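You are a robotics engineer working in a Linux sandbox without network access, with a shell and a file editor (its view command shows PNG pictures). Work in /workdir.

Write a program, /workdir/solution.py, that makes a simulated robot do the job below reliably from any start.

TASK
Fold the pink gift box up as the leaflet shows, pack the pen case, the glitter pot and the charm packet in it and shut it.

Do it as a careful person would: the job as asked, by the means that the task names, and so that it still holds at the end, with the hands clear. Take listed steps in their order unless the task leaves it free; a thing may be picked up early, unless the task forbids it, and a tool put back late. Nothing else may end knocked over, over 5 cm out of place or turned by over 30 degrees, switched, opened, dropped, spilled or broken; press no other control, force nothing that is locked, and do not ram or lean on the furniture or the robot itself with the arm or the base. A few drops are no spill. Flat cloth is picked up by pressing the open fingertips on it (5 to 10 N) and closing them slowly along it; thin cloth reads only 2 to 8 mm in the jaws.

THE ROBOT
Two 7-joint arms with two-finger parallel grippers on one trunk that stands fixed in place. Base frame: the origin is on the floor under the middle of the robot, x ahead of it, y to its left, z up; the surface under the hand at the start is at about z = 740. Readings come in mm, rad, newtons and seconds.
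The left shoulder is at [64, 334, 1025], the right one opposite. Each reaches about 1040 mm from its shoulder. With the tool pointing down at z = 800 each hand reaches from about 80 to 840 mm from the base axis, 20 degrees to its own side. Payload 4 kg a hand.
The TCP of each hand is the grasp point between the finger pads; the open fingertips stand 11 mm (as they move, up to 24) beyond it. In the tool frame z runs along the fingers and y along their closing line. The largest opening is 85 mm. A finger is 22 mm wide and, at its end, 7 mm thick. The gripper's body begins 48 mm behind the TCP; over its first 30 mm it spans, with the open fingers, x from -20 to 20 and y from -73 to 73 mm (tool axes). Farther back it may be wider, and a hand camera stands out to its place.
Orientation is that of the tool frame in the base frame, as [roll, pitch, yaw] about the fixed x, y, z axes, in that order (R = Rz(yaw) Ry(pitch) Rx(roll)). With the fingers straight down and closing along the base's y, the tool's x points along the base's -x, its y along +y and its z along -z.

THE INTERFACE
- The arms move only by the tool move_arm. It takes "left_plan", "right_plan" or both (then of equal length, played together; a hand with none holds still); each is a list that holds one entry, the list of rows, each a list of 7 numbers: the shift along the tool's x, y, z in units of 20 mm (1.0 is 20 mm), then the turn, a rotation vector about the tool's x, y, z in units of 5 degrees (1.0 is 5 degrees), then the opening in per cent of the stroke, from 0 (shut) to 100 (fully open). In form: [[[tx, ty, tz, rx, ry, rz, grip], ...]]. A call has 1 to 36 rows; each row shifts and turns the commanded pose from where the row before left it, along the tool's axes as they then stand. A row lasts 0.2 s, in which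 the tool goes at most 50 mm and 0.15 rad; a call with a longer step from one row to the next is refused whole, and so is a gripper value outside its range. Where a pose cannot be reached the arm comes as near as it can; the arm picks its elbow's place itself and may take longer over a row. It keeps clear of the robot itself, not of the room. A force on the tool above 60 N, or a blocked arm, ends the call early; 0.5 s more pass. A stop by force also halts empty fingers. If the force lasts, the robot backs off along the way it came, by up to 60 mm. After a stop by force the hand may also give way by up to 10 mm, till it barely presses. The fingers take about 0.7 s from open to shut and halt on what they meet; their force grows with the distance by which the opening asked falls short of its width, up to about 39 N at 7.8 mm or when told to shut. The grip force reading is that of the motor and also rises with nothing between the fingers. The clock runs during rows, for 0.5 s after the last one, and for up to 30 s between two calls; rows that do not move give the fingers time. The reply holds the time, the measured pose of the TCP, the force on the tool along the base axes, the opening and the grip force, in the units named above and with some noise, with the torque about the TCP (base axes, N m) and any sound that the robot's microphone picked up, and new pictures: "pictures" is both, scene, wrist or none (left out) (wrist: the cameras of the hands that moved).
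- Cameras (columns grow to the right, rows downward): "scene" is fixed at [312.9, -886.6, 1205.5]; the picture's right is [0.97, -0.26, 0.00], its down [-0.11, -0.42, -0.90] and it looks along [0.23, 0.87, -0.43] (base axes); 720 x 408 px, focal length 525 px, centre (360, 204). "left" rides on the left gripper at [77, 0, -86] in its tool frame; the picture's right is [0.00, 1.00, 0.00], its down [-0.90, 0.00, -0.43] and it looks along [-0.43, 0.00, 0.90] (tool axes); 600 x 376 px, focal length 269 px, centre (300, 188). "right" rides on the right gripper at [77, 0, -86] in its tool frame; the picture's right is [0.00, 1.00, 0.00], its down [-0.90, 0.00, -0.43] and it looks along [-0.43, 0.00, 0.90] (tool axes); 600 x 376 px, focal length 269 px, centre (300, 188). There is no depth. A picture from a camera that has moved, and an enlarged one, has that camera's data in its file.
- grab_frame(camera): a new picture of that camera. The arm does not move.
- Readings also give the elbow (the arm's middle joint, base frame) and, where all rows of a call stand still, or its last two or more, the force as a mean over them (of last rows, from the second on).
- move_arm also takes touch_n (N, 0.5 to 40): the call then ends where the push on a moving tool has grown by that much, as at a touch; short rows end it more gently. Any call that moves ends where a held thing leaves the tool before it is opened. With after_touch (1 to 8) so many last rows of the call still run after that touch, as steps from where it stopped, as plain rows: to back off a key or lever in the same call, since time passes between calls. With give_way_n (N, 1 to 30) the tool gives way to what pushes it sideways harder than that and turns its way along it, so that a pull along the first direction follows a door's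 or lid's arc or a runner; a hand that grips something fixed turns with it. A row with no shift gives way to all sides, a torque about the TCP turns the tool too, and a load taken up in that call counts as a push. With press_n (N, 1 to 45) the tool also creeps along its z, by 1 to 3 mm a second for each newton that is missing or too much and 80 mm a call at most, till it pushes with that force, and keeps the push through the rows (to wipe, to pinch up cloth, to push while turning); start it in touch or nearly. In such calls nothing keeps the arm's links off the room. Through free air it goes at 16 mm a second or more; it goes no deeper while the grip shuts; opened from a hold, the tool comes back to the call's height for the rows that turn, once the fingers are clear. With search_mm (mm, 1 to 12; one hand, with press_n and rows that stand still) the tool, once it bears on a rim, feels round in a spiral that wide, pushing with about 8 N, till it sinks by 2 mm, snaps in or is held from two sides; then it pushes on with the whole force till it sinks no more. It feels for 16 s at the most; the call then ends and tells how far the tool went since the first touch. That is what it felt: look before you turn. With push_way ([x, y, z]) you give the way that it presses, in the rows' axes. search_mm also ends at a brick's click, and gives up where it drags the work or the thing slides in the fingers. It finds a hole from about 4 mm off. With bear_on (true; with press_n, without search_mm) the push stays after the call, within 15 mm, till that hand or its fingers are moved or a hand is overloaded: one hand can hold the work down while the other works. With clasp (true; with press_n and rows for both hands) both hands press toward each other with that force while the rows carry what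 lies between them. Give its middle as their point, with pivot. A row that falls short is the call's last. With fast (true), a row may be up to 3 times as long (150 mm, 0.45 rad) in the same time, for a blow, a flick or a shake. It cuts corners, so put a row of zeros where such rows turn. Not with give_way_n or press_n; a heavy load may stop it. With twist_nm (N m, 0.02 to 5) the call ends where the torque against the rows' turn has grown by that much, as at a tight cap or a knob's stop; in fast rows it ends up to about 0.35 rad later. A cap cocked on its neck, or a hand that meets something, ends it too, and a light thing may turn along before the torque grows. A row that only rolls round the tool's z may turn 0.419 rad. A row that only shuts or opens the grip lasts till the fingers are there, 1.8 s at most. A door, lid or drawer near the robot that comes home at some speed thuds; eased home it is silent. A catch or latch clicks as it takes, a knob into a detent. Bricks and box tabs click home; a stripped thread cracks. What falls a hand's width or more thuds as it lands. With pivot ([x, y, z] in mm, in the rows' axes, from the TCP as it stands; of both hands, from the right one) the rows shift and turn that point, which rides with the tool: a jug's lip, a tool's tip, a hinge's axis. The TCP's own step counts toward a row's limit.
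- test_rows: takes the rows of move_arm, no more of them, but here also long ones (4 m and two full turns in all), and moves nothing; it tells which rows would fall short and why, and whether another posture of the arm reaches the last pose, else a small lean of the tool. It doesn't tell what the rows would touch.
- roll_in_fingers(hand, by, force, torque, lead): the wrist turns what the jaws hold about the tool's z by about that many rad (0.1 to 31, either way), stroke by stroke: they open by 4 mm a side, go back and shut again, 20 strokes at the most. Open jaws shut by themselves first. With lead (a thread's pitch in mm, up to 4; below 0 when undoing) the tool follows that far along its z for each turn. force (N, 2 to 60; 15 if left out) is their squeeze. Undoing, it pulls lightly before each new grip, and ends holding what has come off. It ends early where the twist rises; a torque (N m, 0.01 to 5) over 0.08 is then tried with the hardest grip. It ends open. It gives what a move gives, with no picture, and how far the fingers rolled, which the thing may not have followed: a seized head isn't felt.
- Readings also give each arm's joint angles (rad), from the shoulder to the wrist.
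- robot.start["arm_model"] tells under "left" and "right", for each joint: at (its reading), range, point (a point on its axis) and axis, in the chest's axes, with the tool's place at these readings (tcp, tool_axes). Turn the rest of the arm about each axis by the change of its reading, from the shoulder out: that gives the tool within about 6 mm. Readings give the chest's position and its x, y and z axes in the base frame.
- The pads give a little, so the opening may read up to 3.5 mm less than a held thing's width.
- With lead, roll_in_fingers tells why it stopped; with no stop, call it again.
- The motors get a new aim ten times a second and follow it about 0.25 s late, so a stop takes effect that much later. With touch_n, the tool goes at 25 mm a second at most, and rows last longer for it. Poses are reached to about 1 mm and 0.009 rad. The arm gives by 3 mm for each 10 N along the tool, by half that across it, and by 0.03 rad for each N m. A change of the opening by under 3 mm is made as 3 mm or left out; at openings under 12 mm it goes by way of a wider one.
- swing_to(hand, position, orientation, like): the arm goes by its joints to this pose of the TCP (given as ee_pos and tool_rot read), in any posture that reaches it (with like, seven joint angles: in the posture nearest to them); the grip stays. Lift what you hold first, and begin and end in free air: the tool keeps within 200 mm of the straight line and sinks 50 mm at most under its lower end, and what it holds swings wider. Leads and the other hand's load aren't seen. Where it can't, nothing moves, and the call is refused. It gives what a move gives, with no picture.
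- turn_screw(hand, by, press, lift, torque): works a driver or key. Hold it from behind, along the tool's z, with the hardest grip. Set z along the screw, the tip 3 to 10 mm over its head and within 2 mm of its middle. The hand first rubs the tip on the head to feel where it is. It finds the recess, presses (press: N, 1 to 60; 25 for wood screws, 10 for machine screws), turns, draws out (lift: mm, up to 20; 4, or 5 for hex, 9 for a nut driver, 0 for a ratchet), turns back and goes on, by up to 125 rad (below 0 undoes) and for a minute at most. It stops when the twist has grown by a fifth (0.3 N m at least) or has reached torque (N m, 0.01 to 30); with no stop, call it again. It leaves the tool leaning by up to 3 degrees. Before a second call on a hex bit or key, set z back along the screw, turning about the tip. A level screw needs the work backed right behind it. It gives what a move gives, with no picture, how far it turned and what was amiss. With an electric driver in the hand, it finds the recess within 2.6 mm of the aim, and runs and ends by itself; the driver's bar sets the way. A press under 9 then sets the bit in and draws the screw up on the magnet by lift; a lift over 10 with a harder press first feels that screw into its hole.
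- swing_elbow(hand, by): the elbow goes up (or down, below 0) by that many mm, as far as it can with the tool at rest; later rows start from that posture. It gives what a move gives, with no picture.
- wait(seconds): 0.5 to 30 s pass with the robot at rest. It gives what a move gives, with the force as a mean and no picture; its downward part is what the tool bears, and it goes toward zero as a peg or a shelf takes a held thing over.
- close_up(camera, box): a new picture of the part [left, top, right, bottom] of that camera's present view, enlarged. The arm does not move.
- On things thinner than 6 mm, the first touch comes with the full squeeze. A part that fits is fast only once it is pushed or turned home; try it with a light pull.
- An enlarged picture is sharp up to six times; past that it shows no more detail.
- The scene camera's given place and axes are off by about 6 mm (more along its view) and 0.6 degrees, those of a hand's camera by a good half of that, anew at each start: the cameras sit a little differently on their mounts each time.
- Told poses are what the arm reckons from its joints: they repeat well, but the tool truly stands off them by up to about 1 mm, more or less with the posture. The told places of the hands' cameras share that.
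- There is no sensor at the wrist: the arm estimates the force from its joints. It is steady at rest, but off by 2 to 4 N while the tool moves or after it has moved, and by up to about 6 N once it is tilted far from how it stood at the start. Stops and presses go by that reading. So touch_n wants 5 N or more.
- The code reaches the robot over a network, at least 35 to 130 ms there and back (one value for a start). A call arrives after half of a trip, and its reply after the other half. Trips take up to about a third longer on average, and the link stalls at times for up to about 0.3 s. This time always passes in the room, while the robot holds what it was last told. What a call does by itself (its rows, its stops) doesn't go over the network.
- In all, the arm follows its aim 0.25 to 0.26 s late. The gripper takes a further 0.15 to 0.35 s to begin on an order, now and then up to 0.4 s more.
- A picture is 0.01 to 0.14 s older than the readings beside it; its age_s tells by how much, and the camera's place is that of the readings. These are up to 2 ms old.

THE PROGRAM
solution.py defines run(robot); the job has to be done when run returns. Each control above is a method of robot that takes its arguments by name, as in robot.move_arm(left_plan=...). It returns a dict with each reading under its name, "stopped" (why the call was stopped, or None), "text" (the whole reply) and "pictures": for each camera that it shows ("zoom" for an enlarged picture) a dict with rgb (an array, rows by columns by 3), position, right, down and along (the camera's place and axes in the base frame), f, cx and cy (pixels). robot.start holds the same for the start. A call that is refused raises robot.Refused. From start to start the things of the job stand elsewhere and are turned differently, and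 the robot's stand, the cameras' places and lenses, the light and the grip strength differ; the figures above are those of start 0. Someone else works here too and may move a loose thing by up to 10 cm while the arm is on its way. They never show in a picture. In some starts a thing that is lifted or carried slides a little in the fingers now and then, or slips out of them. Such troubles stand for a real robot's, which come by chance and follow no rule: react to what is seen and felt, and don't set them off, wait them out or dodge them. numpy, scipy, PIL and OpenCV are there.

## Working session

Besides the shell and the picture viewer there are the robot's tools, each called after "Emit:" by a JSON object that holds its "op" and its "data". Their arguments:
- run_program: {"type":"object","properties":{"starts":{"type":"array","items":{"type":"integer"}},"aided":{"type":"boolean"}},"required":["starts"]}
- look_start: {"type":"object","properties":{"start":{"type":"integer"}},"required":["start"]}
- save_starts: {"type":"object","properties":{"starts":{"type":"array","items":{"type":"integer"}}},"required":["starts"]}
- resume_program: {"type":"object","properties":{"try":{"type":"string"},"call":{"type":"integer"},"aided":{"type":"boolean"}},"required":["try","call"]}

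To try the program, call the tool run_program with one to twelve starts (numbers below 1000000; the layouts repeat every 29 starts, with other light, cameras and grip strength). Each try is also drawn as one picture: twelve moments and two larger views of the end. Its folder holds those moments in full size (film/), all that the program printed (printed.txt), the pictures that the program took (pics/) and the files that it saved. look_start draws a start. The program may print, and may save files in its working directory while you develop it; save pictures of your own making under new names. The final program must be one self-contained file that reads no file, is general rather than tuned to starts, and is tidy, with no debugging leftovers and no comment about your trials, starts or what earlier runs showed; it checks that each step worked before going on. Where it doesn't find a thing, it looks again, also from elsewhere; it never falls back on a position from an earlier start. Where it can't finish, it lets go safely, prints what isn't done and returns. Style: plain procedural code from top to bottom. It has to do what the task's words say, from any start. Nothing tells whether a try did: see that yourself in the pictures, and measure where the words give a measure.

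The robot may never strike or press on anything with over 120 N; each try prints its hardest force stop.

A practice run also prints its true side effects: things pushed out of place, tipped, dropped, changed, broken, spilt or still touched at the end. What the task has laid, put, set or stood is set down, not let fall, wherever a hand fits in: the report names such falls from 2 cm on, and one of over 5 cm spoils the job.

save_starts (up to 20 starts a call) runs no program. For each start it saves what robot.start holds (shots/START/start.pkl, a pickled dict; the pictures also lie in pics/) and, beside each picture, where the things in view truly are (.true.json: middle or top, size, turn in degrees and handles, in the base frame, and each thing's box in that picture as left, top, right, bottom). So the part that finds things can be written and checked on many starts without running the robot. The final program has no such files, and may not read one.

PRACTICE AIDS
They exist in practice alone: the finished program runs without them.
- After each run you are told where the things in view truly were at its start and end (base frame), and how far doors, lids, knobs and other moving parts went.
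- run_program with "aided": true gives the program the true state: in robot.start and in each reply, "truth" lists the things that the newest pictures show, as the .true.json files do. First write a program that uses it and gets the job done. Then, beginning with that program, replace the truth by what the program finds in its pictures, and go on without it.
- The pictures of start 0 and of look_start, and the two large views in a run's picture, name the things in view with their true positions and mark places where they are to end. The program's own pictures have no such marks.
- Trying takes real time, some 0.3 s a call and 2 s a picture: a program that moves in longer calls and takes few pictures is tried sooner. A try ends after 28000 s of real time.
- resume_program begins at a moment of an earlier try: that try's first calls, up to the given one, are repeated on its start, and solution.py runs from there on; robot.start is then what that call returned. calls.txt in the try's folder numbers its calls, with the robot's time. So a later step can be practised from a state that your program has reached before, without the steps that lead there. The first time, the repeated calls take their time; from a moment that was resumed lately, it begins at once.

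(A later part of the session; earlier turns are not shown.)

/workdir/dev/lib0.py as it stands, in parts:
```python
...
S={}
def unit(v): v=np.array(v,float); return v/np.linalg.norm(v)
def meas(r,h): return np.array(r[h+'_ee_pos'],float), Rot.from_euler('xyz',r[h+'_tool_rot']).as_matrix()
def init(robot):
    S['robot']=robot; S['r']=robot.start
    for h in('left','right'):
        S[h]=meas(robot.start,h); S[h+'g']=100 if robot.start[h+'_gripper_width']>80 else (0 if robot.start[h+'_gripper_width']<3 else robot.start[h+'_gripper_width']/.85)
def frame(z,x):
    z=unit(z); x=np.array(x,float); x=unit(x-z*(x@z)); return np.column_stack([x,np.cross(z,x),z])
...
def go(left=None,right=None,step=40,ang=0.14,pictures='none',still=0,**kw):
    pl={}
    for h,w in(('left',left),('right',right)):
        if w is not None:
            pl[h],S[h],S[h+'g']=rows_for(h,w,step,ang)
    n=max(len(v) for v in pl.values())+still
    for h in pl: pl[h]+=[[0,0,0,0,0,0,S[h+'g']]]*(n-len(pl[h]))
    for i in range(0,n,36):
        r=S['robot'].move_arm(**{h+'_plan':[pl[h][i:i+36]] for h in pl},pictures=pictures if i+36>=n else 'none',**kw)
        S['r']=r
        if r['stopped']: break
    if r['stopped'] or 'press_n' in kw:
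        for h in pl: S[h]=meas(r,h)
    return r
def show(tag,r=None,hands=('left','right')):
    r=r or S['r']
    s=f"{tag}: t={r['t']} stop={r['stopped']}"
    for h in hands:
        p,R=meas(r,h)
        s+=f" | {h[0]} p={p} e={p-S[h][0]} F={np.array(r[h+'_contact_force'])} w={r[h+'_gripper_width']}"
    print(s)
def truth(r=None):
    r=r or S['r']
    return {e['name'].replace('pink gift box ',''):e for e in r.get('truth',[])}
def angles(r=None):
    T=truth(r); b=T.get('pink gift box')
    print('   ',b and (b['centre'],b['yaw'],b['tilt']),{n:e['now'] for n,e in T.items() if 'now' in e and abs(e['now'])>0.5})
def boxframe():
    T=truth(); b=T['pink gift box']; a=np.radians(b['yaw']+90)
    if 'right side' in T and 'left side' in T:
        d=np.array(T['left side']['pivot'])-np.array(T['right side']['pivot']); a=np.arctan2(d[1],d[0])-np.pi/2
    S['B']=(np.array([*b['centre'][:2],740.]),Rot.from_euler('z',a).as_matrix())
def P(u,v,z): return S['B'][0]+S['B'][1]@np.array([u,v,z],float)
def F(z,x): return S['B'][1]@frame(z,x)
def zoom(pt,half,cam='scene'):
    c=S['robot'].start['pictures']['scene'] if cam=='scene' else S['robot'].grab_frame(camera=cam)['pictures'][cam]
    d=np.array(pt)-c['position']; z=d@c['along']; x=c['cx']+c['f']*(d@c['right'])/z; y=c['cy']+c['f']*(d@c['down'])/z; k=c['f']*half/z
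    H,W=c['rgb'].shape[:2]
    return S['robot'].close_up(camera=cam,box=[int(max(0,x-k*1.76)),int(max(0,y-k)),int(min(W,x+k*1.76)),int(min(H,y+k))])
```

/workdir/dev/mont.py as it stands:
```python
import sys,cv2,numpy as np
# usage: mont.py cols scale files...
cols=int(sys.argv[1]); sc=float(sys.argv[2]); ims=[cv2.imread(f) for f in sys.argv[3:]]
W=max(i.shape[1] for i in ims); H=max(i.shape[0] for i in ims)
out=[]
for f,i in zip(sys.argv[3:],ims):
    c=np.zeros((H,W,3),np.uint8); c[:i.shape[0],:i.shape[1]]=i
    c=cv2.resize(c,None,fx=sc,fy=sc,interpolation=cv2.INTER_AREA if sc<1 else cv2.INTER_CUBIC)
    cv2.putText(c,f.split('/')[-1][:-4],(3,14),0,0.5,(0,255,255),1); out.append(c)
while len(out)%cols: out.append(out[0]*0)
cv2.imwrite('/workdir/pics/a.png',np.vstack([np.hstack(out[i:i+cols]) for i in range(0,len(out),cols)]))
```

View /workdir/pics/a.png

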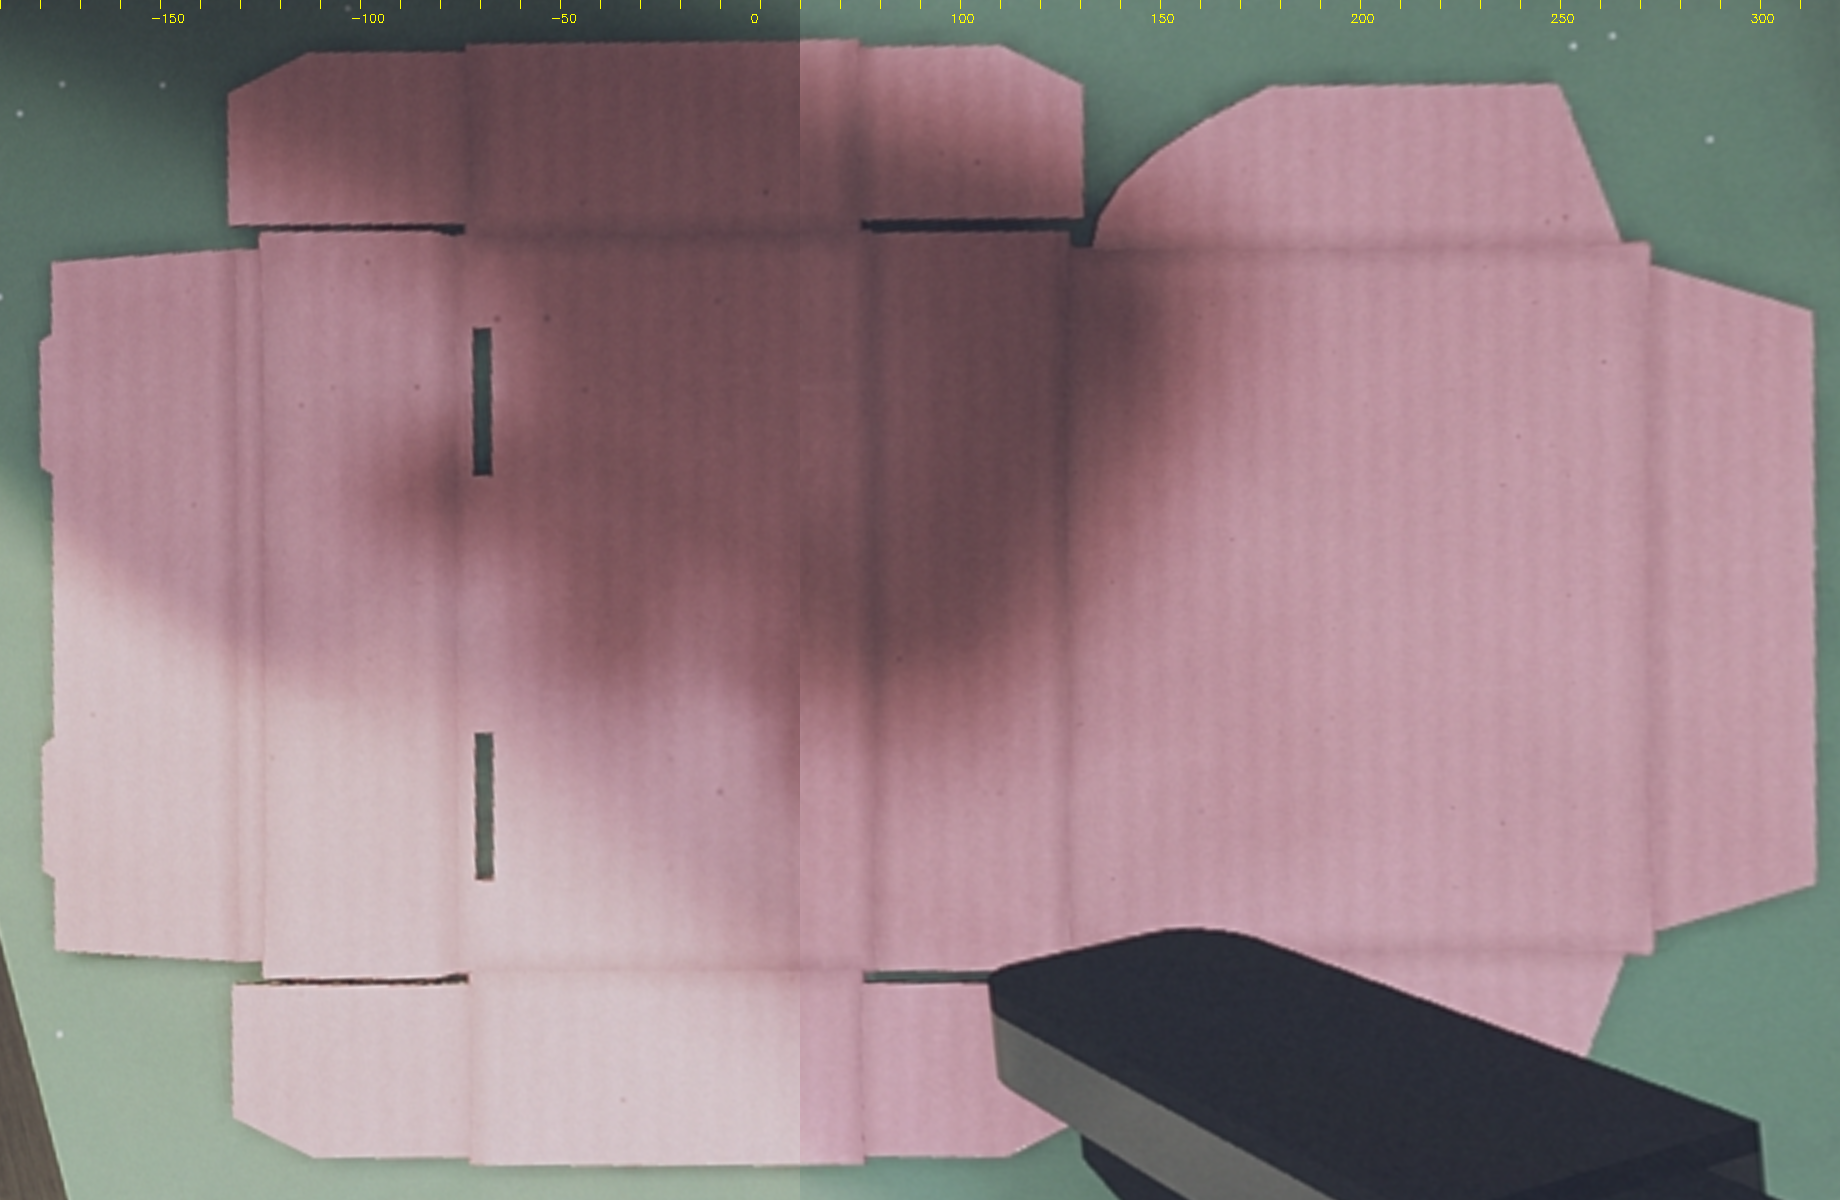

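```bash
cd /workdir; python3 - <<'E'
s=open('dev/lib0.py').read()
s=s.replace("        if r['stopped']: break\n","""        ex=[l for l in r['text'].split('\\n') if not l.startswith(('left_','right_','chest','t:','left joints','right joints','stopped in row'))]
        if ex: print('  TEXT',ex)
        if r['stopped']: break
""")
s=s.replace("stop={r['stopped']}\"","stop={(r['stopped'] or '')[:70]}\"")
s+='''
def tip(p,R,d=24): return np.array(p)-R[:,2]*d
def A(tag):
    r=S['robot'].close_up(camera='scene',box=[0,0,720,408]) if False else S['r']
    print(tag,end=' '); angles(r)
'''
open('dev/lib0.py','w').write(s)
E
cat > dev/e2.py <<'E'
def run(robot):
    init(robot); boxframe()
    t=np.radians(20)
    L=F([0,-np.sin(t),-np.cos(t)],[-1,0,0])
    Rr=F([0,0,-1],[-1,0,0])
    r=go(left=[(tip(P(0,20,60),L),L,0)],right=[(tip(P(0,-155,60),Rr),Rr,0)],still=2); show('above')
    r=go(left=[(tip(P(0,20,0),L),L,0)],step=5,touch_n=6); show('touch')
    r=go(left=[(S['left'][0],None,0)],still=5,press_n=25,bear_on=True); show('press')
    r=go(right=[(tip(P(0,-155,-5),Rr),Rr,0)],step=5,touch_n=6); show('r touch')
    z=S['right'][0][2]-740
    r=go(right=[(P(0,-155,z+0.3),Rr,0)],still=2); show('r up',hands=['right'])
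    zoom(P(0,-150,20),40)
    for v in (-149,-147,-145,-143):
        r=go(right=[(P(0,v,z+.3),Rr,0)],still=2); show(f'r in {v}',hands=['right'])
    def arc(a,R=44.5,drop=0):
        t=np.radians(a); return (P(0,-91.6-7-R*np.cos(t),z+.3+(R-drop)*np.sin(t)),Rr,0)
    for a in (10,20,30,45,60):
        r=go(right=[arc(a-5,drop=3),arc(a,drop=3)],step=3,still=2); show(f'arc {a}',hands=['right']); angles()
    zoom(P(0,-100,40),90)
    r=go(right=[(P(0,-150,z+30),Rr,0)],step=10,still=2); A('rel')
    for v,h,w in((-100,30,0),(-100,30,5),(-80,30,0),(-65,25,0),(-60,15,0)):
        r=go(right=[(P(0,-150,z+15),Rr,0),(P(0,-115,z+20),Rr,0),(P(0,v,z+h),Rr,0)],step=10,still=2+5*w); show(f'push {v}');A('pushed')
        r=go(right=[(P(0,-150,z+h),Rr,0)],step=10,still=2); A('rel')
    S['r']=robot.wait(seconds=20); A('later')
    r=go(right=[(P(0,-170,100),Rr,0)],still=2,pictures='scene'); A('away')
E
cat dev/lib0.py dev/e2.py > solution.py
```

```text
(no output)
```

Emit:
{"op": "run_program", "data": {"starts": [12], "aided": true}}

```text
start 12: the program ran to its end; ended at 81 s after 29 calls; force stops 0; side effects: order box is still touched; picture: runs/004_start12/film.png
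truly, at the start (base frame, mm): pink gift box middle [439.0, -52.0, 741.0], turned -94.0 degrees; pen case middle [464.0, 223.0, 749.0], turned -73.0 degrees; pink gift box inside top [441.0, -52.0, 743.0], turned -94.0 degrees; glitter pot middle [401.0, -352.0, 750.0], turned -89.0 degrees; charm packet middle [472.0, -328.0, 749.0], turned -71.0 degrees; pink gift box left side middle [448.0, 63.0, 741.0], turned to 0.0 degrees (shut 90.0, open 0.0); pink gift box left back ear middle [547.0, 56.0, 741.0], turned to 0.0 degrees (shut 90.0, open 0.0); pink gift box left front ear middle [345.0, 70.0, 741.0], turned to -0.0 degrees (shut 90.0, open 0.0); pink gift box back wall middle [540.0, -60.0, 741.0], turned to -0.0 degrees (shut 90.0, open 0.0); pink gift box front wall middle [339.0, -45.0, 741.0], turned to -0.0 degrees (shut 90.0, open 0.0); pink gift box wall top middle [311.0, -43.0, 741.0], turned to -0.0 degrees (shut 90.0, open 0.0); pink gift box left lid wing middle [646.0, 38.0, 741.0], turned to 0.0 degrees (shut 90.0, open 0.0); pink gift box inner wall middle [284.0, -41.0, 741.0], turned to 0.0 degrees (shut 90.0, open 0.0); pink gift box lid middle [635.0, -67.0, 741.0], turned to 0.0 degrees (shut 90.0, open 0.0); pink gift box right back ear middle [531.0, -175.0, 741.0], turned to 0.0 degrees (shut 90.0, open 0.0); pink gift box right side middle [431.0, -168.0, 741.0], turned to 0.0 degrees (shut 90.0, open 0.0)
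truly, at the end (base frame, mm): pink gift box middle [444.0, -41.0, 741.0], turned -95.0 degrees; pen case middle [464.0, 223.0, 749.0], turned -73.0 degrees; pink gift box inside top [446.0, -41.0, 743.0], turned -95.0 degrees; glitter pot middle [401.0, -352.0, 750.0], turned -89.0 degrees; charm packet middle [472.0, -328.0, 749.0], turned -71.0 degrees; pink gift box back wall middle [545.0, -49.0, 741.0], turned to 0.1 degrees (shut 90.0, open 0.0); pink gift box front wall middle [344.0, -33.0, 742.0], turned to 0.2 degrees (shut 90.0, open 0.0); pink gift box left side middle [453.0, 74.0, 742.0], turned to 0.3 degrees (shut 90.0, open 0.0); pink gift box right side middle [436.0, -139.0, 765.0], turned to 73.4 degrees (shut 90.0, open 0.0); pink gift box wall top middle [316.0, -31.0, 742.0], turned to -0.0 degrees (shut 90.0, open 0.0); pink gift box left back ear middle [553.0, 66.0, 742.0], turned to 0.6 degrees (shut 90.0, open 0.0); pink gift box left front ear middle [351.0, 83.0, 742.0], turned to 0.2 degrees (shut 90.0, open 0.0); pink gift box right front ear middle [334.0, -131.0, 764.0], turned to -0.7 degrees (shut 90.0, open 0.0); pink gift box right back ear middle [536.0, -147.0, 764.0], turned to -0.7 degrees (shut 90.0, open 0.0); pink gift box inner wall middle [290.0, -28.0, 742.0], turned to -0.0 degrees (shut 90.0, open 0.0); pink gift box lid middle [640.0, -57.0, 742.0], turned to -0.1 degrees (shut 90.0, open 0.0)
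truly, parts that move: pink gift box left side turns from 90 (shut) to 0 (open) degrees: 0 at the start, 0 to 0.3 on the way, 0.3 at the end; pink gift box left back ear turns from 90 (shut) to 0 (open) degrees: 0 at the start, 0 to 0.6 on the way, 0.6 at the end; pink gift box left front ear turns from 90 (shut) to 0 (open) degrees: -0 at the start, -0 to 0.3 on the way, 0.2 at the end; pink gift box back wall turns from 90 (shut) to 0 (open) degrees: -0 at the start, -0 to 0.2 on the way, 0.1 at the end; pink gift box front wall turns from 90 (shut) to 0 (open) degrees: -0 at the start, -0 to 0.3 on the way, 0.2 at the end; pink gift box wall top turns from 90 (shut) to 0 (open) degrees: -0 at the start, -0 to -0 on the way, -0 at the end; pink gift box left lid wing turns from 90 (shut) to 0 (open) degrees: 0 at the start, 0 to 0 on the way, 0 at the end; pink gift box inner wall turns from 90 (shut) to 0 (open) degrees: 0 at the start, 0 to 0 on the way, -0 at the end
 -54.0, 741.0], -94.0, 0) {'right side': 25.0}
arc 45: t=24.2 stop= | r p=[ 429.9 -187.   794.5] e=[ 0.8 -5.3  0.8] F=[ -1.7 -10.2   3.1] w=0.0
    ([440.0, -54.0, 741.0], -94.0, 0) {'right side': 40.0}
arc 60: t=26.1 stop= | r p=[ 430.3 -178.4  802.5] e=[ 0.5 -5.9  2.2] F=[ -2.7 -11.1   7.9] w=0.0
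    ([440.0, -54.0, 741.0], -94.0, 0) {'right side': 54.4}
rel     ([440.0, -54.0, 741.0], -94.0, 0) {'right side': 24.4}
push -100: t=30.3 stop= | l p=[444.2 -26.4 765.6] e=[ 2.2 -0.3 -0.2] F=[ 0.2  9.5 23.8] w=0.0 | r p=[ 432.7 -161.2  801.3] e=[ 1.3 -9.5  7.2] F=[ -4.4 -18.   19.8] w=0.0
pushed     ([444.0, -40.0, 741.0], -95.0, 0) {'right side': 57.9, 'left back ear': 0.6}
rel     ([444.0, -40.0, 741.0], -95.0, 0) {'right side': 26.9, 'left back ear': 0.6}
push -100: t=39.9 stop= | l p=[444.4 -26.6 765.6] e=[ 2.4 -0.5 -0.2] F=[ 1.7  8.5 23.3] w=0.0 | r p=[ 431.8 -156.7  804.7] e=[ 0.4 -5.  10.6] F=[ -6.8 -12.8  27.4] w=0.0
pushed     ([444.0, -40.0, 741.0], -95.0, 0) {'right side': 72.7, 'left back ear': 0.6}
rel     ([444.0, -40.0, 741.0], -95.0, 0) {'right side': 39.9, 'left back ear': 0.6}
push -80: t=44.8 stop= | l p=[444.5 -26.9 765.7] e=[ 2.5 -0.8 -0.1] F=[ 1.3  8.2 23.8] w=0.0 | r p=[ 433.4 -133.3  792.6] e=[ 0.5 -1.5 -1.5] F=[-0.2 -3.2  0.9] w=0.0
pushed     ([444.0, -40.0, 741.0], -95.0, 0) {'right side': 107.9, 'left back ear': 0.6}
rel     ([444.0, -40.0, 741.0], -95.0, 0) {'right side': 54.1, 'left back ear': 0.6}
push -65: t=50.5 stop= | l p=[444.6 -26.9 765.8] e=[ 2.6 -0.8  0. ] F=[ 0.2  9.4 23.9] w=0.0 | r p=[ 434.1 -120.3  787.6] e=[ 0.1 -3.5 -1.5] F=[-2.4 -9.5  0.1] w=0.0
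pushed     ([444.0, -40.0, 741.0], -95.0, 0) {'right side': 130.6, 'left back ear': 0.6}
rel     ([444.0, -40.0, 741.0], -95.0, 0) {'right side': 66.8, 'left back ear': 0.6}
push -60: t=56.5 stop= | l p=[444.8 -26.6 765.7] e=[ 2.8 -0.5 -0.1] F=[-0.1 11.  23.5] w=0.0 | r p=[ 434.5 -121.7  778.8] e=[ 0.1 -9.9 -0.3] F=[ -3.1 -21.6   4.9] w=0.0
pushed     ([444.0, -40.0, 741.0], -95.0, 0) {'right side': 139.0, 'right front ear': -8.4, 'right back ear': -8.4, 'left back ear': 0.6}
rel     ([444.0, -40.0, 741.0], -95.0, 0) {'right side': 73.4, 'right front ear': -0.7, 'right back ear': -0.7, 'left back ear': 0.6}
later     ([444.0, -41.0, 741.0], -95.0, 0) {'right side': 73.4, 'right front ear': -0.7, 'right back ear': -0.7, 'left back ear': 0.6}
away     ([444.0, -41.0, 741.0], -95.0, 0) {'right side': 73.4, 'left back ear': 0.6, 'right front ear': -0.7, 'right back ear': -0.7}
```

```bash
cd /workdir; d=$(ls -d runs/* | tail -1); head -c 3000 $d/printed.txt;  python3 dev/mont.py 2 1 $(ls $d/pics/*.png | grep -v 000_ | head -6)
```

```text
above: t=2.6 stop= | l p=[441.1 -23.8 822.7] e=[-0.1  0.1  0.1] F=[2.  0.  1.2] w=0.0 | r p=[ 426.6 -206.8  824.2] e=[-0.6 -0.3  0.2] F=[-0.2 -0.8  0.3] w=0.0
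touch: t=5.8 stop=stopped in row 12 (left hand): the force on the tool changed by as muc | l p=[441.3 -24.5 767.1] e=[0. 0. 0.] F=[2.4 1.2 4.6] w=0.0 | r p=[ 426.8 -206.9  824.4] e=[-0.4 -0.4  0.4] F=[-0.2 -0.7  0.3] w=0.0
press: t=7.6 stop= | l p=[442.  -26.1 765.8] e=[0. 0. 0.] F=[-0.8  8.7 23.3] w=0.0 | r p=[ 426.5 -206.8  824.6] e=[-0.7 -0.3  0.6] F=[-0.2 -0.8  0.3] w=0.0
r touch: t=11.0 stop=stopped in row 13 (right hand): the force on the tool changed by as mu | l p=[442.1 -26.4 765.8] e=[ 0.1 -0.3  0. ] F=[-0.6  8.1 23.1] w=0.0 | r p=[ 425.7 -206.4  764.1] e=[0. 0. 0.] F=[-0.2  0.5  0.2] w=0.0
r up: t=12.2 stop= | r p=[ 427.8 -206.7  764.1] e=[ 0.6 -0.2 -0.3] F=[ 0.3 -0.6  0.3] w=0.0
r in -149: t=13.4 stop= | r p=[ 428.4 -200.8  764.5] e=[ 0.8 -0.2  0.1] F=[ 0.1 -0.1 -0.1] w=0.0
r in -147: t=14.6 stop= | r p=[ 428.6 -199.6  764.1] e=[ 0.8 -1.  -0.3] F=[-1.6 -2.6  0.3] w=0.0
r in -145: t=15.7 stop= | r p=[ 428.6 -199.3  764.2] e=[ 0.7 -2.7 -0.2] F=[-0.7 -4.5  0.5] w=0.0
r in -143: t=16.9 stop= | r p=[ 428.7 -198.9  764.2] e=[ 0.6 -4.3 -0.2] F=[-1. -8.  1.] w=0.0
arc 10: t=18.7 stop= | r p=[ 428.8 -198.1  770.4] e=[ 0.7 -4.1 -1.2] F=[ -0.8 -10.7  -1.7] w=0.0
    ([440.0, -54.0, 741.0], -94.0, 0) {'right side': 7.9}
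arc 20: t=20.4 stop= | r p=[ 428.8 -196.6  776.9] e=[ 0.5 -4.6 -1.7] F=[-2.  -8.6 -3.2] w=0.0
    ([440.0, -54.0, 741.0], -94.0, 0) {'right side': 15.6}
arc 30: t=22.2 stop= | r p=[ 429.1 -194.2  784.3] e=[ 0.6 -5.5 -0.9] F=[ -1.6 -10.   -0.7] w=0.0
    ([440.0, -54.0, 741.0], -94.0, 0) {'right side': 25.0}
arc 45: t=24.2 stop= | r p=[ 429.9 -187.   794.5] e=[ 0.8 -5.3  0.8] F=[ -1.7 -10.2   3.1] w=0.0
    ([440.0, -54.0, 741.0], -94.0, 0) {'right side': 40.0}
arc 60: t=26.1 stop= | r p=[ 430.3 -178.4  802.5] e=[ 0.5 -5.9  2.2] F=[ -2.7 -11.1   7.9] w=0.0
    ([440.0, -54.0, 741.0], -94.0, 0) {'right side': 54.4}
rel     ([440.0, -54.0, 741.0], -94.0, 0) {'right side': 24.4}
push -100: t=30.3 stop= | l p=[444.2 -26.4 765.6] e=[ 2.2 -0.3 -0.2] F=[ 0.2  9.5 23.8] w=0.0 | r p=[ 432.7 -161.2  801.3] e=[ 1.3 -9.5  7.2] F=[ -4.4 -18.   19.8] w=0.0
pushed     ([444.0, -40.0, 741.0], -95.0, 0) {'right side': 57.9, 'left back ear': 0.6}
rel     ([444.0, -40.0, 741.0], -95.0, 0) {'right side': 26.9, 'left back ear': 0.6}
push -100: t=39.9 stop= | l p=[444.4 -26.6 765.6] e=[ 2.4 -0.5 -0.2] F=[ 1.7  8.5 23.3] w=0.0 | r p=[ 431.8 -156.7  804.7] e=[ 0.4 -5.  10.6] F=[ -6.8 -12.8  27.4] w=0.0
pushed     ([444.0, -40.0, 741.0], -95.0, 0) {'right side': 72.7, 'left back ear': 0.6}
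rel     ([444.0, -40.0, 741.0], -95.0, 0) {'right side': 39.9, 'left back ear': 0.6}
push -80: t=44.8 stop= | l p=[444.5 -26.9 765.7] e=[ 2.5 -0.8 -0.1] F=[ 1.3  8.2 23.8] w=0.0 | r p=[ 433.4 -133.3  792.6] e=[ 0.5 -1.5 -1.5] F=[-0.2 -3.2  0.9] w=0.0
pushed     ([444.0, -40.0, 741.0], -95.0, 0) {'right side': 107.9
```

```bash
cd /workdir
cat > dev/e3.py <<'E'
def run(robot):
    init(robot)
    c=robot.start['pictures']['scene']; cp=np.array(c['position']); al=np.array(c['along']); rt=np.array(c['right']); dn=np.array(c['down'])
    p=cp+al*600+dn*40
    print(p)
    for x,gs in ((al,(0,40,100)),(-rt,(0,))):
        R=frame(dn,x)
        for g in gs:
            r=go(right=[(p,R,g)],still=6); show('a',hands=['right'])
            zoom(p-dn*50,95)
            if g==0: zoom(p,40)
E
cat dev/lib0.py dev/e3.py > solution.py
```

```text
(no output)
```

Emit:
{"op": "run_program", "data": {"starts": [12]}}

```text
start 12: the program ran to its end; ended at 14 s after 10 calls; force stops 0; side effects: none; picture: runs/005_start12/film.png
truly, at the start (base frame, mm): pink gift box middle [439.0, -52.0, 741.0], turned -94.0 degrees; pen case middle [464.0, 223.0, 749.0], turned -73.0 degrees; pink gift box inside top [441.0, -52.0, 743.0], turned -94.0 degrees; glitter pot middle [401.0, -352.0, 750.0], turned -89.0 degrees; charm packet middle [472.0, -328.0, 749.0], turned -71.0 degrees; pink gift box left side middle [448.0, 63.0, 741.0], turned to 0.0 degrees (shut 90.0, open 0.0); pink gift box left back ear middle [547.0, 56.0, 741.0], turned to 0.0 degrees (shut 90.0, open 0.0); pink gift box left front ear middle [345.0, 70.0, 741.0], turned to -0.0 degrees (shut 90.0, open 0.0); pink gift box back wall middle [540.0, -60.0, 741.0], turned to -0.0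 degrees (shut 90.0, open 0.0); pink gift box front wall middle [339.0, -45.0, 741.0], turned to -0.0 degrees (shut 90.0, open 0.0); pink gift box wall top middle [311.0, -43.0, 741.0], turned to -0.0 degrees (shut 90.0, open 0.0); pink gift box left lid wing middle [646.0, 38.0, 741.0], turned to 0.0 degrees (shut 90.0, open 0.0); pink gift box inner wall middle [284.0, -41.0, 741.0], turned to 0.0 degrees (shut 90.0, open 0.0); pink gift box lid middle [635.0, -67.0, 741.0], turned to 0.0 degrees (shut 90.0, open 0.0); pink gift box right back ear middle [531.0, -175.0, 741.0], turned to 0.0 degrees (shut 90.0, open 0.0); pink gift box right side middle [431.0, -168.0, 741.0], turned to 0.0 degrees (shut 90.0, open 0.0)
truly, at the end (base frame, mm): pink gift box middle [439.0, -52.0, 741.0], turned -94.0 degrees; pen case middle [464.0, 223.0, 749.0], turned -73.0 degrees; pink gift box inside top [441.0, -52.0, 743.0], turned -94.0 degrees; glitter pot middle [401.0, -352.0, 750.0], turned -89.0 degrees; charm packet middle [472.0, -328.0, 749.0], turned -71.0 degrees; pink gift box left side middle [448.0, 63.0, 741.0], turned to 0.0 degrees (shut 90.0, open 0.0); pink gift box left back ear middle [547.0, 56.0, 741.0], turned to 0.0 degrees (shut 90.0, open 0.0); pink gift box left front ear middle [345.0, 70.0, 741.0], turned to -0.0 degrees (shut 90.0, open 0.0); pink gift box back wall middle [540.0, -60.0, 741.0], turned to -0.0 degrees (shut 90.0, open 0.0); pink gift box front wall middle [339.0, -45.0, 741.0], turned to -0.0 degrees (shut 90.0, open 0.0); pink gift box wall top middle [311.0, -43.0, 741.0], turned to -0.0 degrees (shut 90.0, open 0.0); pink gift box left lid wing middle [646.0, 38.0, 741.0], turned to 0.0 degrees (shut 90.0, open 0.0);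 pink gift box inner wall middle [284.0, -41.0, 741.0], turned to 0.0 degrees (shut 90.0, open 0.0); pink gift box lid middle [635.0, -67.0, 741.0], turned to 0.0 degrees (shut 90.0, open 0.0); pink gift box right side middle [431.0, -168.0, 741.0], turned to 0.0 degrees (shut 90.0, open 0.0); pink gift box right back ear middle [531.0, -175.0, 741.0], turned to 0.0 degrees (shut 90.0, open 0.0)
truly, parts that move: pink gift box left side turns from 90 (shut) to 0 (open) degrees: 0 at the start, 0 to 0 on the way, 0 at the end; pink gift box left back ear turns from 90 (shut) to 0 (open) degrees: 0 at the start, 0 to 0 on the way, 0 at the end; pink gift box left front ear turns from 90 (shut) to 0 (open) degrees: -0 at the start, -0 to -0 on the way, -0 at the end; pink gift box back wall turns from 90 (shut) to 0 (open) degrees: -0 at the start, -0 to -0 on the way, -0 at the end; pink gift box front wall turns from 90 (shut) to 0 (open) degrees: -0 at the start, -0 to -0 on the way, -0 at the end; pink gift box wall top turns from 90 (shut) to 0 (open) degrees: -0 at the start, -0 to -0 on the way, -0 at the end; pink gift box left lid wing turns from 90 (shut) to 0 (open) degrees: 0 at the start, 0 to 0 on the way, 0 at the end; pink gift box inner wall turns from 90 (shut) to 0 (open) degrees: 0 at the start, 0 to 0 on the way, 0 at the end
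[ 161.6 -599.7 1061.8]
a: t=4.8 stop= | r p=[ 161.5 -599.7 1062. ] e=[-0.1  0.   0.2] F=[ 0.8 -0.6 -0.9] w=0.0
a: t=7.3 stop= | r p=[ 161.5 -599.7 1062.1] e=[-0.1  0.   0.3] F=[ 0.8 -0.4 -1.1] w=33.9
a: t=10.0 stop= | r p=[ 161.5 -599.7 1062.1] e=[-0.1  0.   0.3] F=[ 0.9 -0.5 -0.9] w=85.0
a: t=14.3 stop= | r p=[ 161.1 -599.6 1061.4] e=[-0.5  0.1 -0.4] F=[ 0.2  0.4 -0.8] w=0.0
```

```bash
cd /workdir; d=$(ls -d runs/* | tail -1);  python3 dev/mont.py 2 1 $(ls $d/pics/*.png | grep -v 000_ | head -6)
```

```text
(no output)
```

View /workdir/pics/a.png

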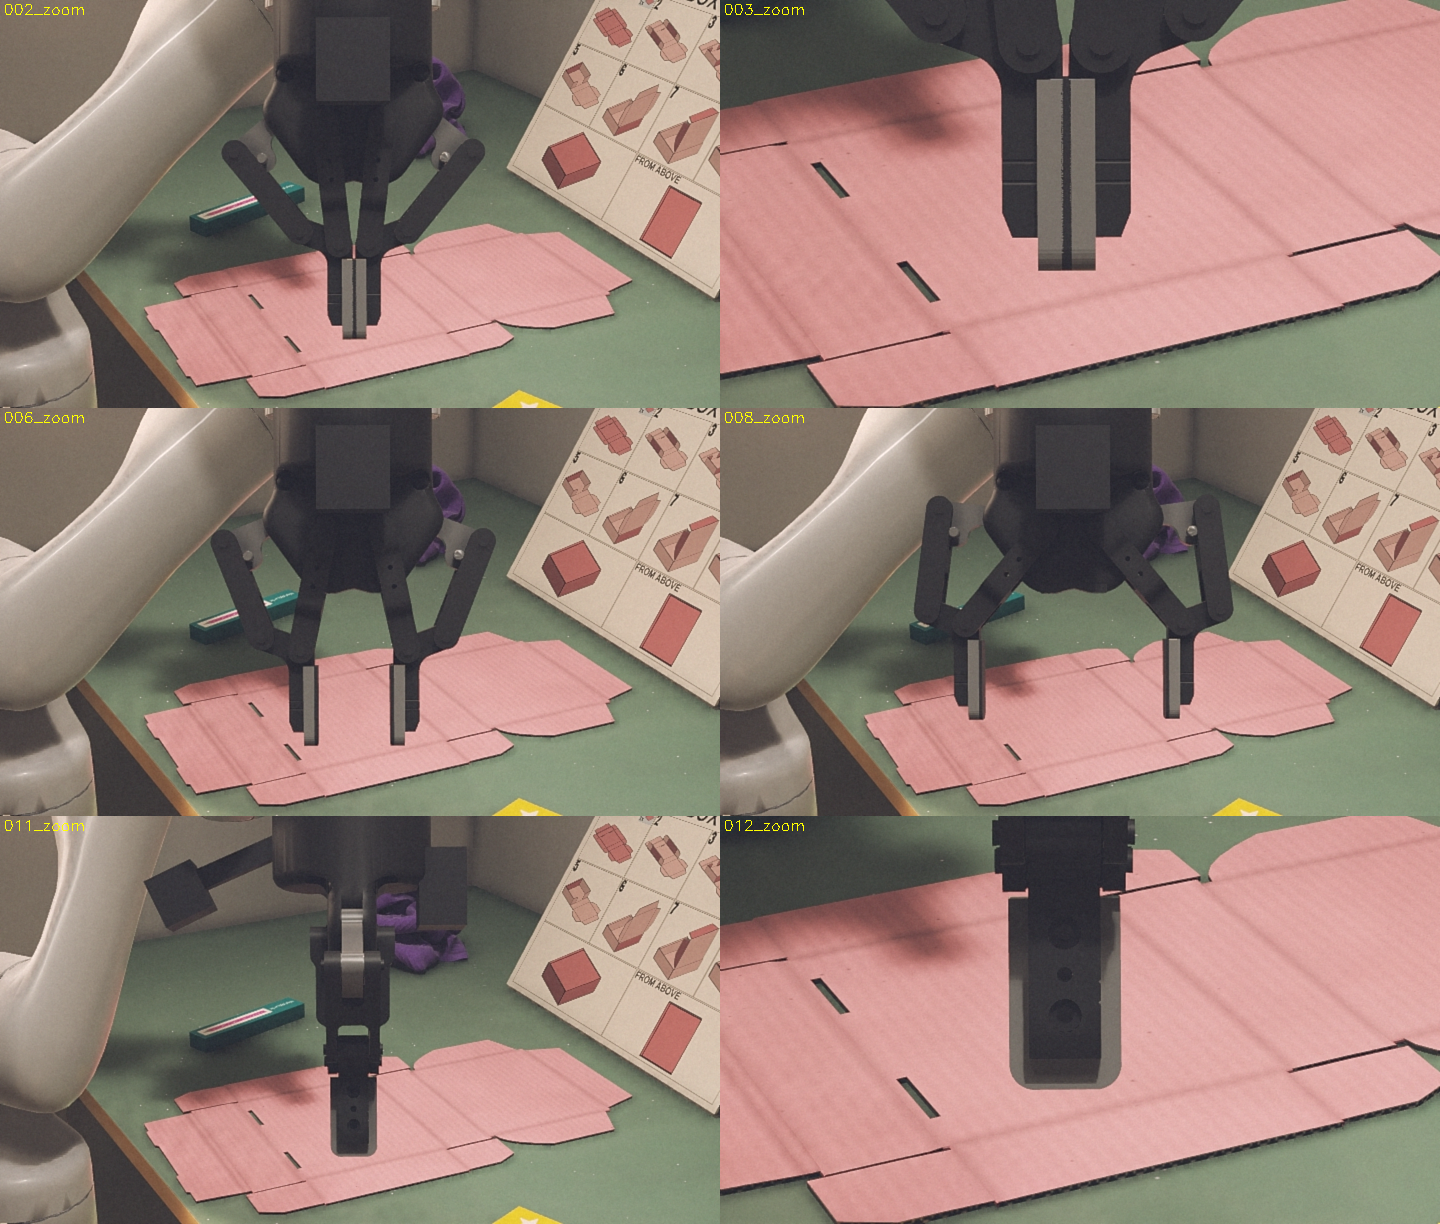

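```bash
cd /workdir
cat > dev/lib1.py <<'E'
OTHER={'left':'right','right':'left'}
HAND={1:'left',-1:'right'}
U,V,Z=np.eye(3)
def sind(a): return np.sin(np.radians(a))
def cosd(a): return np.cos(np.radians(a))
def lean(d,deg,x): return F(-Z*cosd(deg)-unit(d)*sind(deg),x)
def depth(w): return 24-56.7+np.sqrt(57**2-(w/2-6)**2)
def at(c,R,x=0,y=0,w=0): return (P(*c)-R@np.array([x,y,depth(w)]),R,w/.85)
def low(c,R):
    # lowest corner of the shut fingertips at height c[2], tip centre over c
    d=11*abs(R[2,0])+7*abs(R[2,1]); return at((c[0],c[1],c[2]+d),R)
def mv(h,w,**k): return go(**{h:w},**k)
def up(h,z=110):
    p,R=S[h]; return (np.array([p[0],p[1],max(p[2],740+z)]),R)
def ang(tag,names=None):
    T=truth(); b=T.get('pink gift box'); r=S['r']
    K=S.setdefault('K',{})
    ch={n:e['now'] for n,e in T.items() if 'now' in e and abs(e['now']-K.get(n,0))>1.0}
    K.update(ch)
    f=lambda h: f"{h[0]}F={np.round(r[h+'_contact_force']).astype(int)} e={np.linalg.norm(meas(r,h)[0]-S[h][0]):.0f}"
    print(f"{tag}: {b and (*map(int,b['centre']),int(b['yaw']),b['tilt'])} {ch} {f('left')} {f('right')} {(r['stopped'] or '')[:60]}")
def hold(h,u,v,R,n=25):
    mv(h,[up(h),low((u,v,90),R),low((u,v,12),R)],still=1)
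    mv(h,[low((u,v,-3),R)],step=5,touch_n=6)
    mv(h,[(S[h][0],None)],still=5,press_n=n,bear_on=True,push_way=[float(x) for x in R.T@-Z])
def park(h):
    s=1 if h=='left' else -1
    mv(h,[up(h,130),(P(0,s*220,170),lean(s*V,15,-s*V))])
def pry(h,hinge,out,L,top=65,bite=4.0,R=None):
    hinge=np.array(hinge,float)
    R=F(-Z,-out) if R is None else R
    mv(h,[up(h),at(hinge+out*(L+6)+Z*80,R,11),at(hinge+out*(L+6)+Z*8,R,11)],still=1)
    mv(h,[at(hinge+out*(L+6)+Z*0.0,R,11),at(hinge+out*(L-bite)+Z*0.0,R,11)],step=4,still=1)
    ang('bite')
    w=[at(hinge+(L-bite*(1-a/200))*(out*cosd(a)+Z*sind(a)),R,11) for a in np.linspace(0,top,14)]
    mv(h,w,step=10); ang('pry')
    mv(h,[at(hinge+out*(L+8)+Z*(L*sind(top)),R,11)],step=8); ang('rel')
def sweep(h,hinge,out,s,a0,a1,tilt=25,tilt1=None):
    hinge=np.array(hinge,float); R=lean(out,tilt,-out); tilt1=tilt if tilt1 is None else tilt1
    z0=22*sind(tilt)+2
    w=[at(hinge+out*(s+22)+Z*40,R,11),at(hinge+out*(s+22)+Z*z0,R,11),at(hinge+out*(s+4)+Z*z0,R,11)]
    for a in np.arange(a0,a1+1,(a1-a0)/16):
        d=out*cosd(a)+Z*sind(a); n=-out*sind(a)+Z*cosd(a)
        R=lean(out,tilt+(tilt1-tilt)*max(0,(a-90)/(a1-90)),-out)
        w.append(at(hinge+Z*1.4+s*d-1.4*n,R,11))
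    mv(h,w,step=12,still=1); ang('swept')
    mv(h,w[-2:6:-2]+[at(hinge+out*(s+10)+Z*60,lean(out,tilt,-out),11)],step=15); ang('rel')
def side(s):
    h=HAND[s]
    pry(h,(0,s*91.6,0),s*V,48)
    sweep(h,(0,s*91.6,0),s*V,40,22,140)
def ear(s,e,end=165):
    # e=-1 front, +1 back
    h=HAND[s]; R=lean(s*V,0,-s*V)
    c=np.array([e*73.2,s*103,22.])
    pt=lambda a,r=42: c+r*(e*U*cosd(a)-s*V*sind(a))
    w=[up(h),at(pt(-35,52)+Z*60,R),at(pt(-35,52),R)]+[at(pt(a),R) for a in np.linspace(-20,end,16)]
    mv(h,w[:3]); mv(h,w[3:],step=15,still=1); ang(f'ear{s,e}')
    mv(h,[at(pt(end-40),R),at(pt(end-70),R),at(pt(end-75,48)+Z*60,R)],step=20); ang('rel')
E
cat > dev/e4.py <<'E'
def run(robot):
    init(robot); boxframe()
    go(left=[(P(0,220,200),lean(V,15,-V),0)],right=[(P(0,-220,200),lean(-V,15,V),0)],pictures='both')
    for s in (-1,1):
        o=HAND[-s]
        hold(o,0,-s*15,lean(-s*V,30,s*V)); boxframe(); ang('hold')
        side(s)
        park(HAND[s]); park(o)
    go(left=[S['left']],right=[S['right']],pictures='both')
    for s in (-1,1):
        o=HAND[-s]
        hold(o,0,-s*25,lean(-s*V,30,s*V)); boxframe(); ang('hold')
        ear(s,-1,145); ear(s,1,160)
        park(HAND[s]); park(o)
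    go(left=[S['left']],right=[S['right']],pictures='both'); ang('end'); zoom(P(0,0,20),110)
E
cat dev/lib0.py dev/lib1.py dev/e4.py > solution.py
cat > dev/last.sh <<'E'
d=$(ls -d /workdir/runs/* | tail -1); echo $d; cat $d/printed.txt | head -${1:-80} | cut -c1-260; tail -1 $d/calls.txt
E
```

```text
(no output)
```

Emit:
{"op": "run_program", "data": {"starts": [12], "aided": true}}

```text
start 12: the program ran to its end; ended at 89 s after 48 calls; force stops 1, the hardest at 60 N; side effects: none; picture: runs/006_start12/film.png
truly, at the start (base frame, mm): pink gift box middle [439.0, -52.0, 741.0], turned -94.0 degrees; pen case middle [464.0, 223.0, 749.0], turned -73.0 degrees; pink gift box inside top [441.0, -52.0, 743.0], turned -94.0 degrees; glitter pot middle [401.0, -352.0, 750.0], turned -89.0 degrees; charm packet middle [472.0, -328.0, 749.0], turned -71.0 degrees; pink gift box left side middle [448.0, 63.0, 741.0], turned to 0.0 degrees (shut 90.0, open 0.0); pink gift box left back ear middle [547.0, 56.0, 741.0], turned to 0.0 degrees (shut 90.0, open 0.0); pink gift box left front ear middle [345.0, 70.0, 741.0], turned to -0.0 degrees (shut 90.0, open 0.0); pink gift box back wall middle [540.0, -60.0, 741.0], turned to -0.0 degrees (shut 90.0, open 0.0); pink gift box front wall middle [339.0, -45.0, 741.0], turned to -0.0 degrees (shut 90.0, open 0.0); pink gift box wall top middle [311.0, -43.0, 741.0], turned to -0.0 degrees (shut 90.0, open 0.0); pink gift box left lid wing middle [646.0, 38.0, 741.0], turned to 0.0 degrees (shut 90.0, open 0.0); pink gift box inner wall middle [284.0, -41.0, 741.0], turned to 0.0 degrees (shut 90.0, open 0.0); pink gift box lid middle [635.0, -67.0, 741.0], turned to 0.0 degrees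 (shut 90.0, open 0.0); pink gift box right back ear middle [531.0, -175.0, 741.0], turned to 0.0 degrees (shut 90.0, open 0.0); pink gift box right side middle [431.0, -168.0, 741.0], turned to 0.0 degrees (shut 90.0, open 0.0)
truly, at the end (base frame, mm): pink gift box middle [440.0, -56.0, 741.0], turned -94.0 degrees; pen case middle [464.0, 223.0, 749.0], turned -73.0 degrees; pink gift box inside top [441.0, -57.0, 743.0], turned -94.0 degrees; glitter pot middle [401.0, -352.0, 750.0], turned -89.0 degrees; charm packet middle [472.0, -328.0, 749.0], turned -71.0 degrees; pink gift box right front ear middle [330.0, -165.0, 742.0], turned to 0.0 degrees (shut 90.0, open 0.0); pink gift box right side middle [432.0, -172.0, 742.0], turned to 0.0 degrees (shut 90.0, open 0.0); pink gift box right back ear middle [532.0, -178.0, 742.0], turned to 0.0 degrees (shut 90.0, open 0.0); pink gift box front wall middle [339.0, -50.0, 742.0], turned to 0.0 degrees (shut 90.0, open 0.0); pink gift box wall top middle [312.0, -48.0, 742.0], turned to -0.0 degrees (shut 90.0, open 0.0); pink gift box inner wall middle [285.0, -46.0, 742.0], turned to -0.0 degrees (shut 90.0, open 0.0); pink gift box left side middle [447.0, 59.0, 742.0], turned to 0.1 degrees (shut 90.0, open 0.0); pink gift box left back ear middle [547.0, 52.0, 742.0], turned to 0.0 degrees (shut 90.0, open 0.0); pink gift box left front ear middle [345.0, 66.0, 742.0], turned to 0.0 degrees (shut 90.0, open 0.0); pink gift box back wall middle [540.0, -63.0, 742.0], turned to 0.0 degrees (shut 90.0, open 0.0); pink gift box right lid wing middle [631.0, -175.0, 742.0], turned to -0.0 degrees (shut 90.0, open 0.0)
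truly, parts that move: pink gift box left side turns from 90 (shut) to 0 (open) degrees: 0 at the start, 0 to 0.1 on the way, 0.1 at the end; pink gift box left back ear turns from 90 (shut) to 0 (open) degrees: 0 at the start, 0 to 0 on the way, 0 at the end; pink gift box left front ear turns from 90 (shut) to 0 (open) degrees: -0 at the start, -0 to -0 on the way, 0 at the end; pink gift box back wall turns from 90 (shut) to 0 (open) degrees: -0 at the start, -0 to 0.1 on the way, 0 at the end; pink gift box front wall turns from 90 (shut) to 0 (open) degrees: -0 at the start, -0 to -0 on the way, 0 at the end; pink gift box wall top turns from 90 (shut) to 0 (open) degrees: -0 at the start, -0 to -0 on the way, -0 at the end; pink gift box left lid wing turns from 90 (shut) to 0 (open) degrees: 0 at the start, 0 to 0 on the way, 0 at the end; pink gift box inner wall turns from 90 (shut) to 0 (open) degrees: 0 at the start, 0 to 0 on the way, -0 at the end
hed as far as the arm can: row 1 (row 1: joint 4, 6, 7 at its end (1 is at the shoulder); short by 14.0 mm and 0.0 rad)', 'stops so far: 1, the hardest at 60 N']
rel: (440, -57, 741, -94, 0) {} lF=[-1  5 25] e=0 rF=[-1  0  1] e=244 
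  TEXT ["right hand out of reach, approached as far as the arm can: row 3 (row 3: the arm would meet the robot's body; short by 22.0 mm and 0.035 rad)", 'stops so far: 1, the hardest at 60 N']
  TEXT ['stops so far: 1, the hardest at 60 N']
  TEXT ['right hand out of reach, approached as far as the arm can: row 2 (row 2: joint 4, 6 at its end (1 is at the shoulder); short by 32.0 mm and 0.035 rad)', 'stops so far: 1, the hardest at 60 N']
  TEXT ['right hand out of reach, approached as far as the arm can: row 2 (row 2: joint 4, 6 at its end (1 is at the shoulder); short by 6.0 mm and 0.0 rad)', 'stops so far: 1, the hardest at 60 N']
  TEXT ['right hand out of reach, approached as far as the arm can: row 1 (row 1: joint 4, 6 at its end (1 is at the shoulder); short by 0.0 mm and 0.0 rad)', 'stops so far: 1, the hardest at 60 N']
hold: (440, -56, 741, -94, 0) {} lF=[0 1 0] e=11 rF=[ 0 -1  2] e=0 
  TEXT ['left hand out of reach, approached as far as the arm can: row 4 (row 4: the arm would meet the other arm; short by 22.0 mm and 0.035 rad)', 'stops so far: 1, the hardest at 60 N']
  TEXT ['left hand out of reach, approached as far as the arm can: row 1 (row 1: the arm would meet the other arm; short by 8.0 mm and 0.0 rad)', 'stops so far: 1, the hardest at 60 N']
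ear(1, -1): (440, -56, 741, -94, 0) {} lF=[ 2 -1  0] e=119 rF=[0 0 2] e=0 
  TEXT ['left hand out of reach, approached as far as the arm can: row 1 (row 1: the arm would meet the other arm; short by 14.0 mm and 0.0 rad)', 'stops so far: 1, the hardest at 60 N']
rel: (440, -56, 741, -94, 0) {} lF=[ 2 -1  1] e=110 rF=[0 0 2] e=0 
  TEXT ['stops so far: 1, the hardest at 60 N']
  TEXT ['stops so far: 1, the hardest at 60 N']
ear(1, 1): (440, -56, 741, -94, 0) {} lF=[0 1 1] e=104 rF=[0 0 2] e=0 
  TEXT ['stops so far: 1, the hardest at 60 N']
rel: (440, -56, 741, -94, 0) {} lF=[ 1 -2  1] e=110 rF=[ 0 -1  2] e=0 
  TEXT ['stops so far: 1, the hardest at 60 N']
  TEXT ['right hand out of reach, approached as far as the arm can: row 5 (row 5: joint 6, 7 at its end (1 is at the shoulder); short by 38.0 mm and 0.105 rad)', 'stops so far: 1, the hardest at 60 N']
  TEXT ['stops so far: 1, the hardest at 60 N']
end: (440, -56, 741, -94, 0) {} lF=[4 0 1] e=114 rF=[-1 -1  0] e=75
```

```bash
cd /workdir; bash dev/last.sh 8
```

```text
/workdir/runs/006_start12
  TEXT ['right hand out of reach, approached as far as the arm can: row 9 (row 9: joint 6, 7 at its end (1 is at the shoulder); short by 8.0 mm and 0.07 rad)']
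hold: (439, -52, 741, -94, 0) {} lF=[-3  4 25] e=0 rF=[0 0 1] e=58 
  TEXT ['right hand out of reach, approached as far as the arm can: row 4 (row 4: joint 6, 7 at its end (1 is at the shoulder); short by 29.0 mm and 0.07 rad)']
bite: (439, -52, 741, -94, 0) {} lF=[-3  3 25] e=0 rF=[0 0 0] e=140 
  TEXT ['right hand out of reach, approached as far as the arm can: row 4 (row 4: joint 6, 7 at its end (1 is at the shoulder); short by 5.0 mm and 0.0 rad)']
pry: (439, -52, 741, -94, 0) {} lF=[-3  3 25] e=0 rF=[-1  0 -1] e=129 
rel: (439, -52, 741, -94, 0) {} lF=[-3  4 25] e=0 rF=[-1  0  0] e=128 
swept: (439, -53, 741, -94, 0) {} lF=[-3  3 25] e=0 rF=[0 0 0] e=132 
48 88.5 s close_up
```

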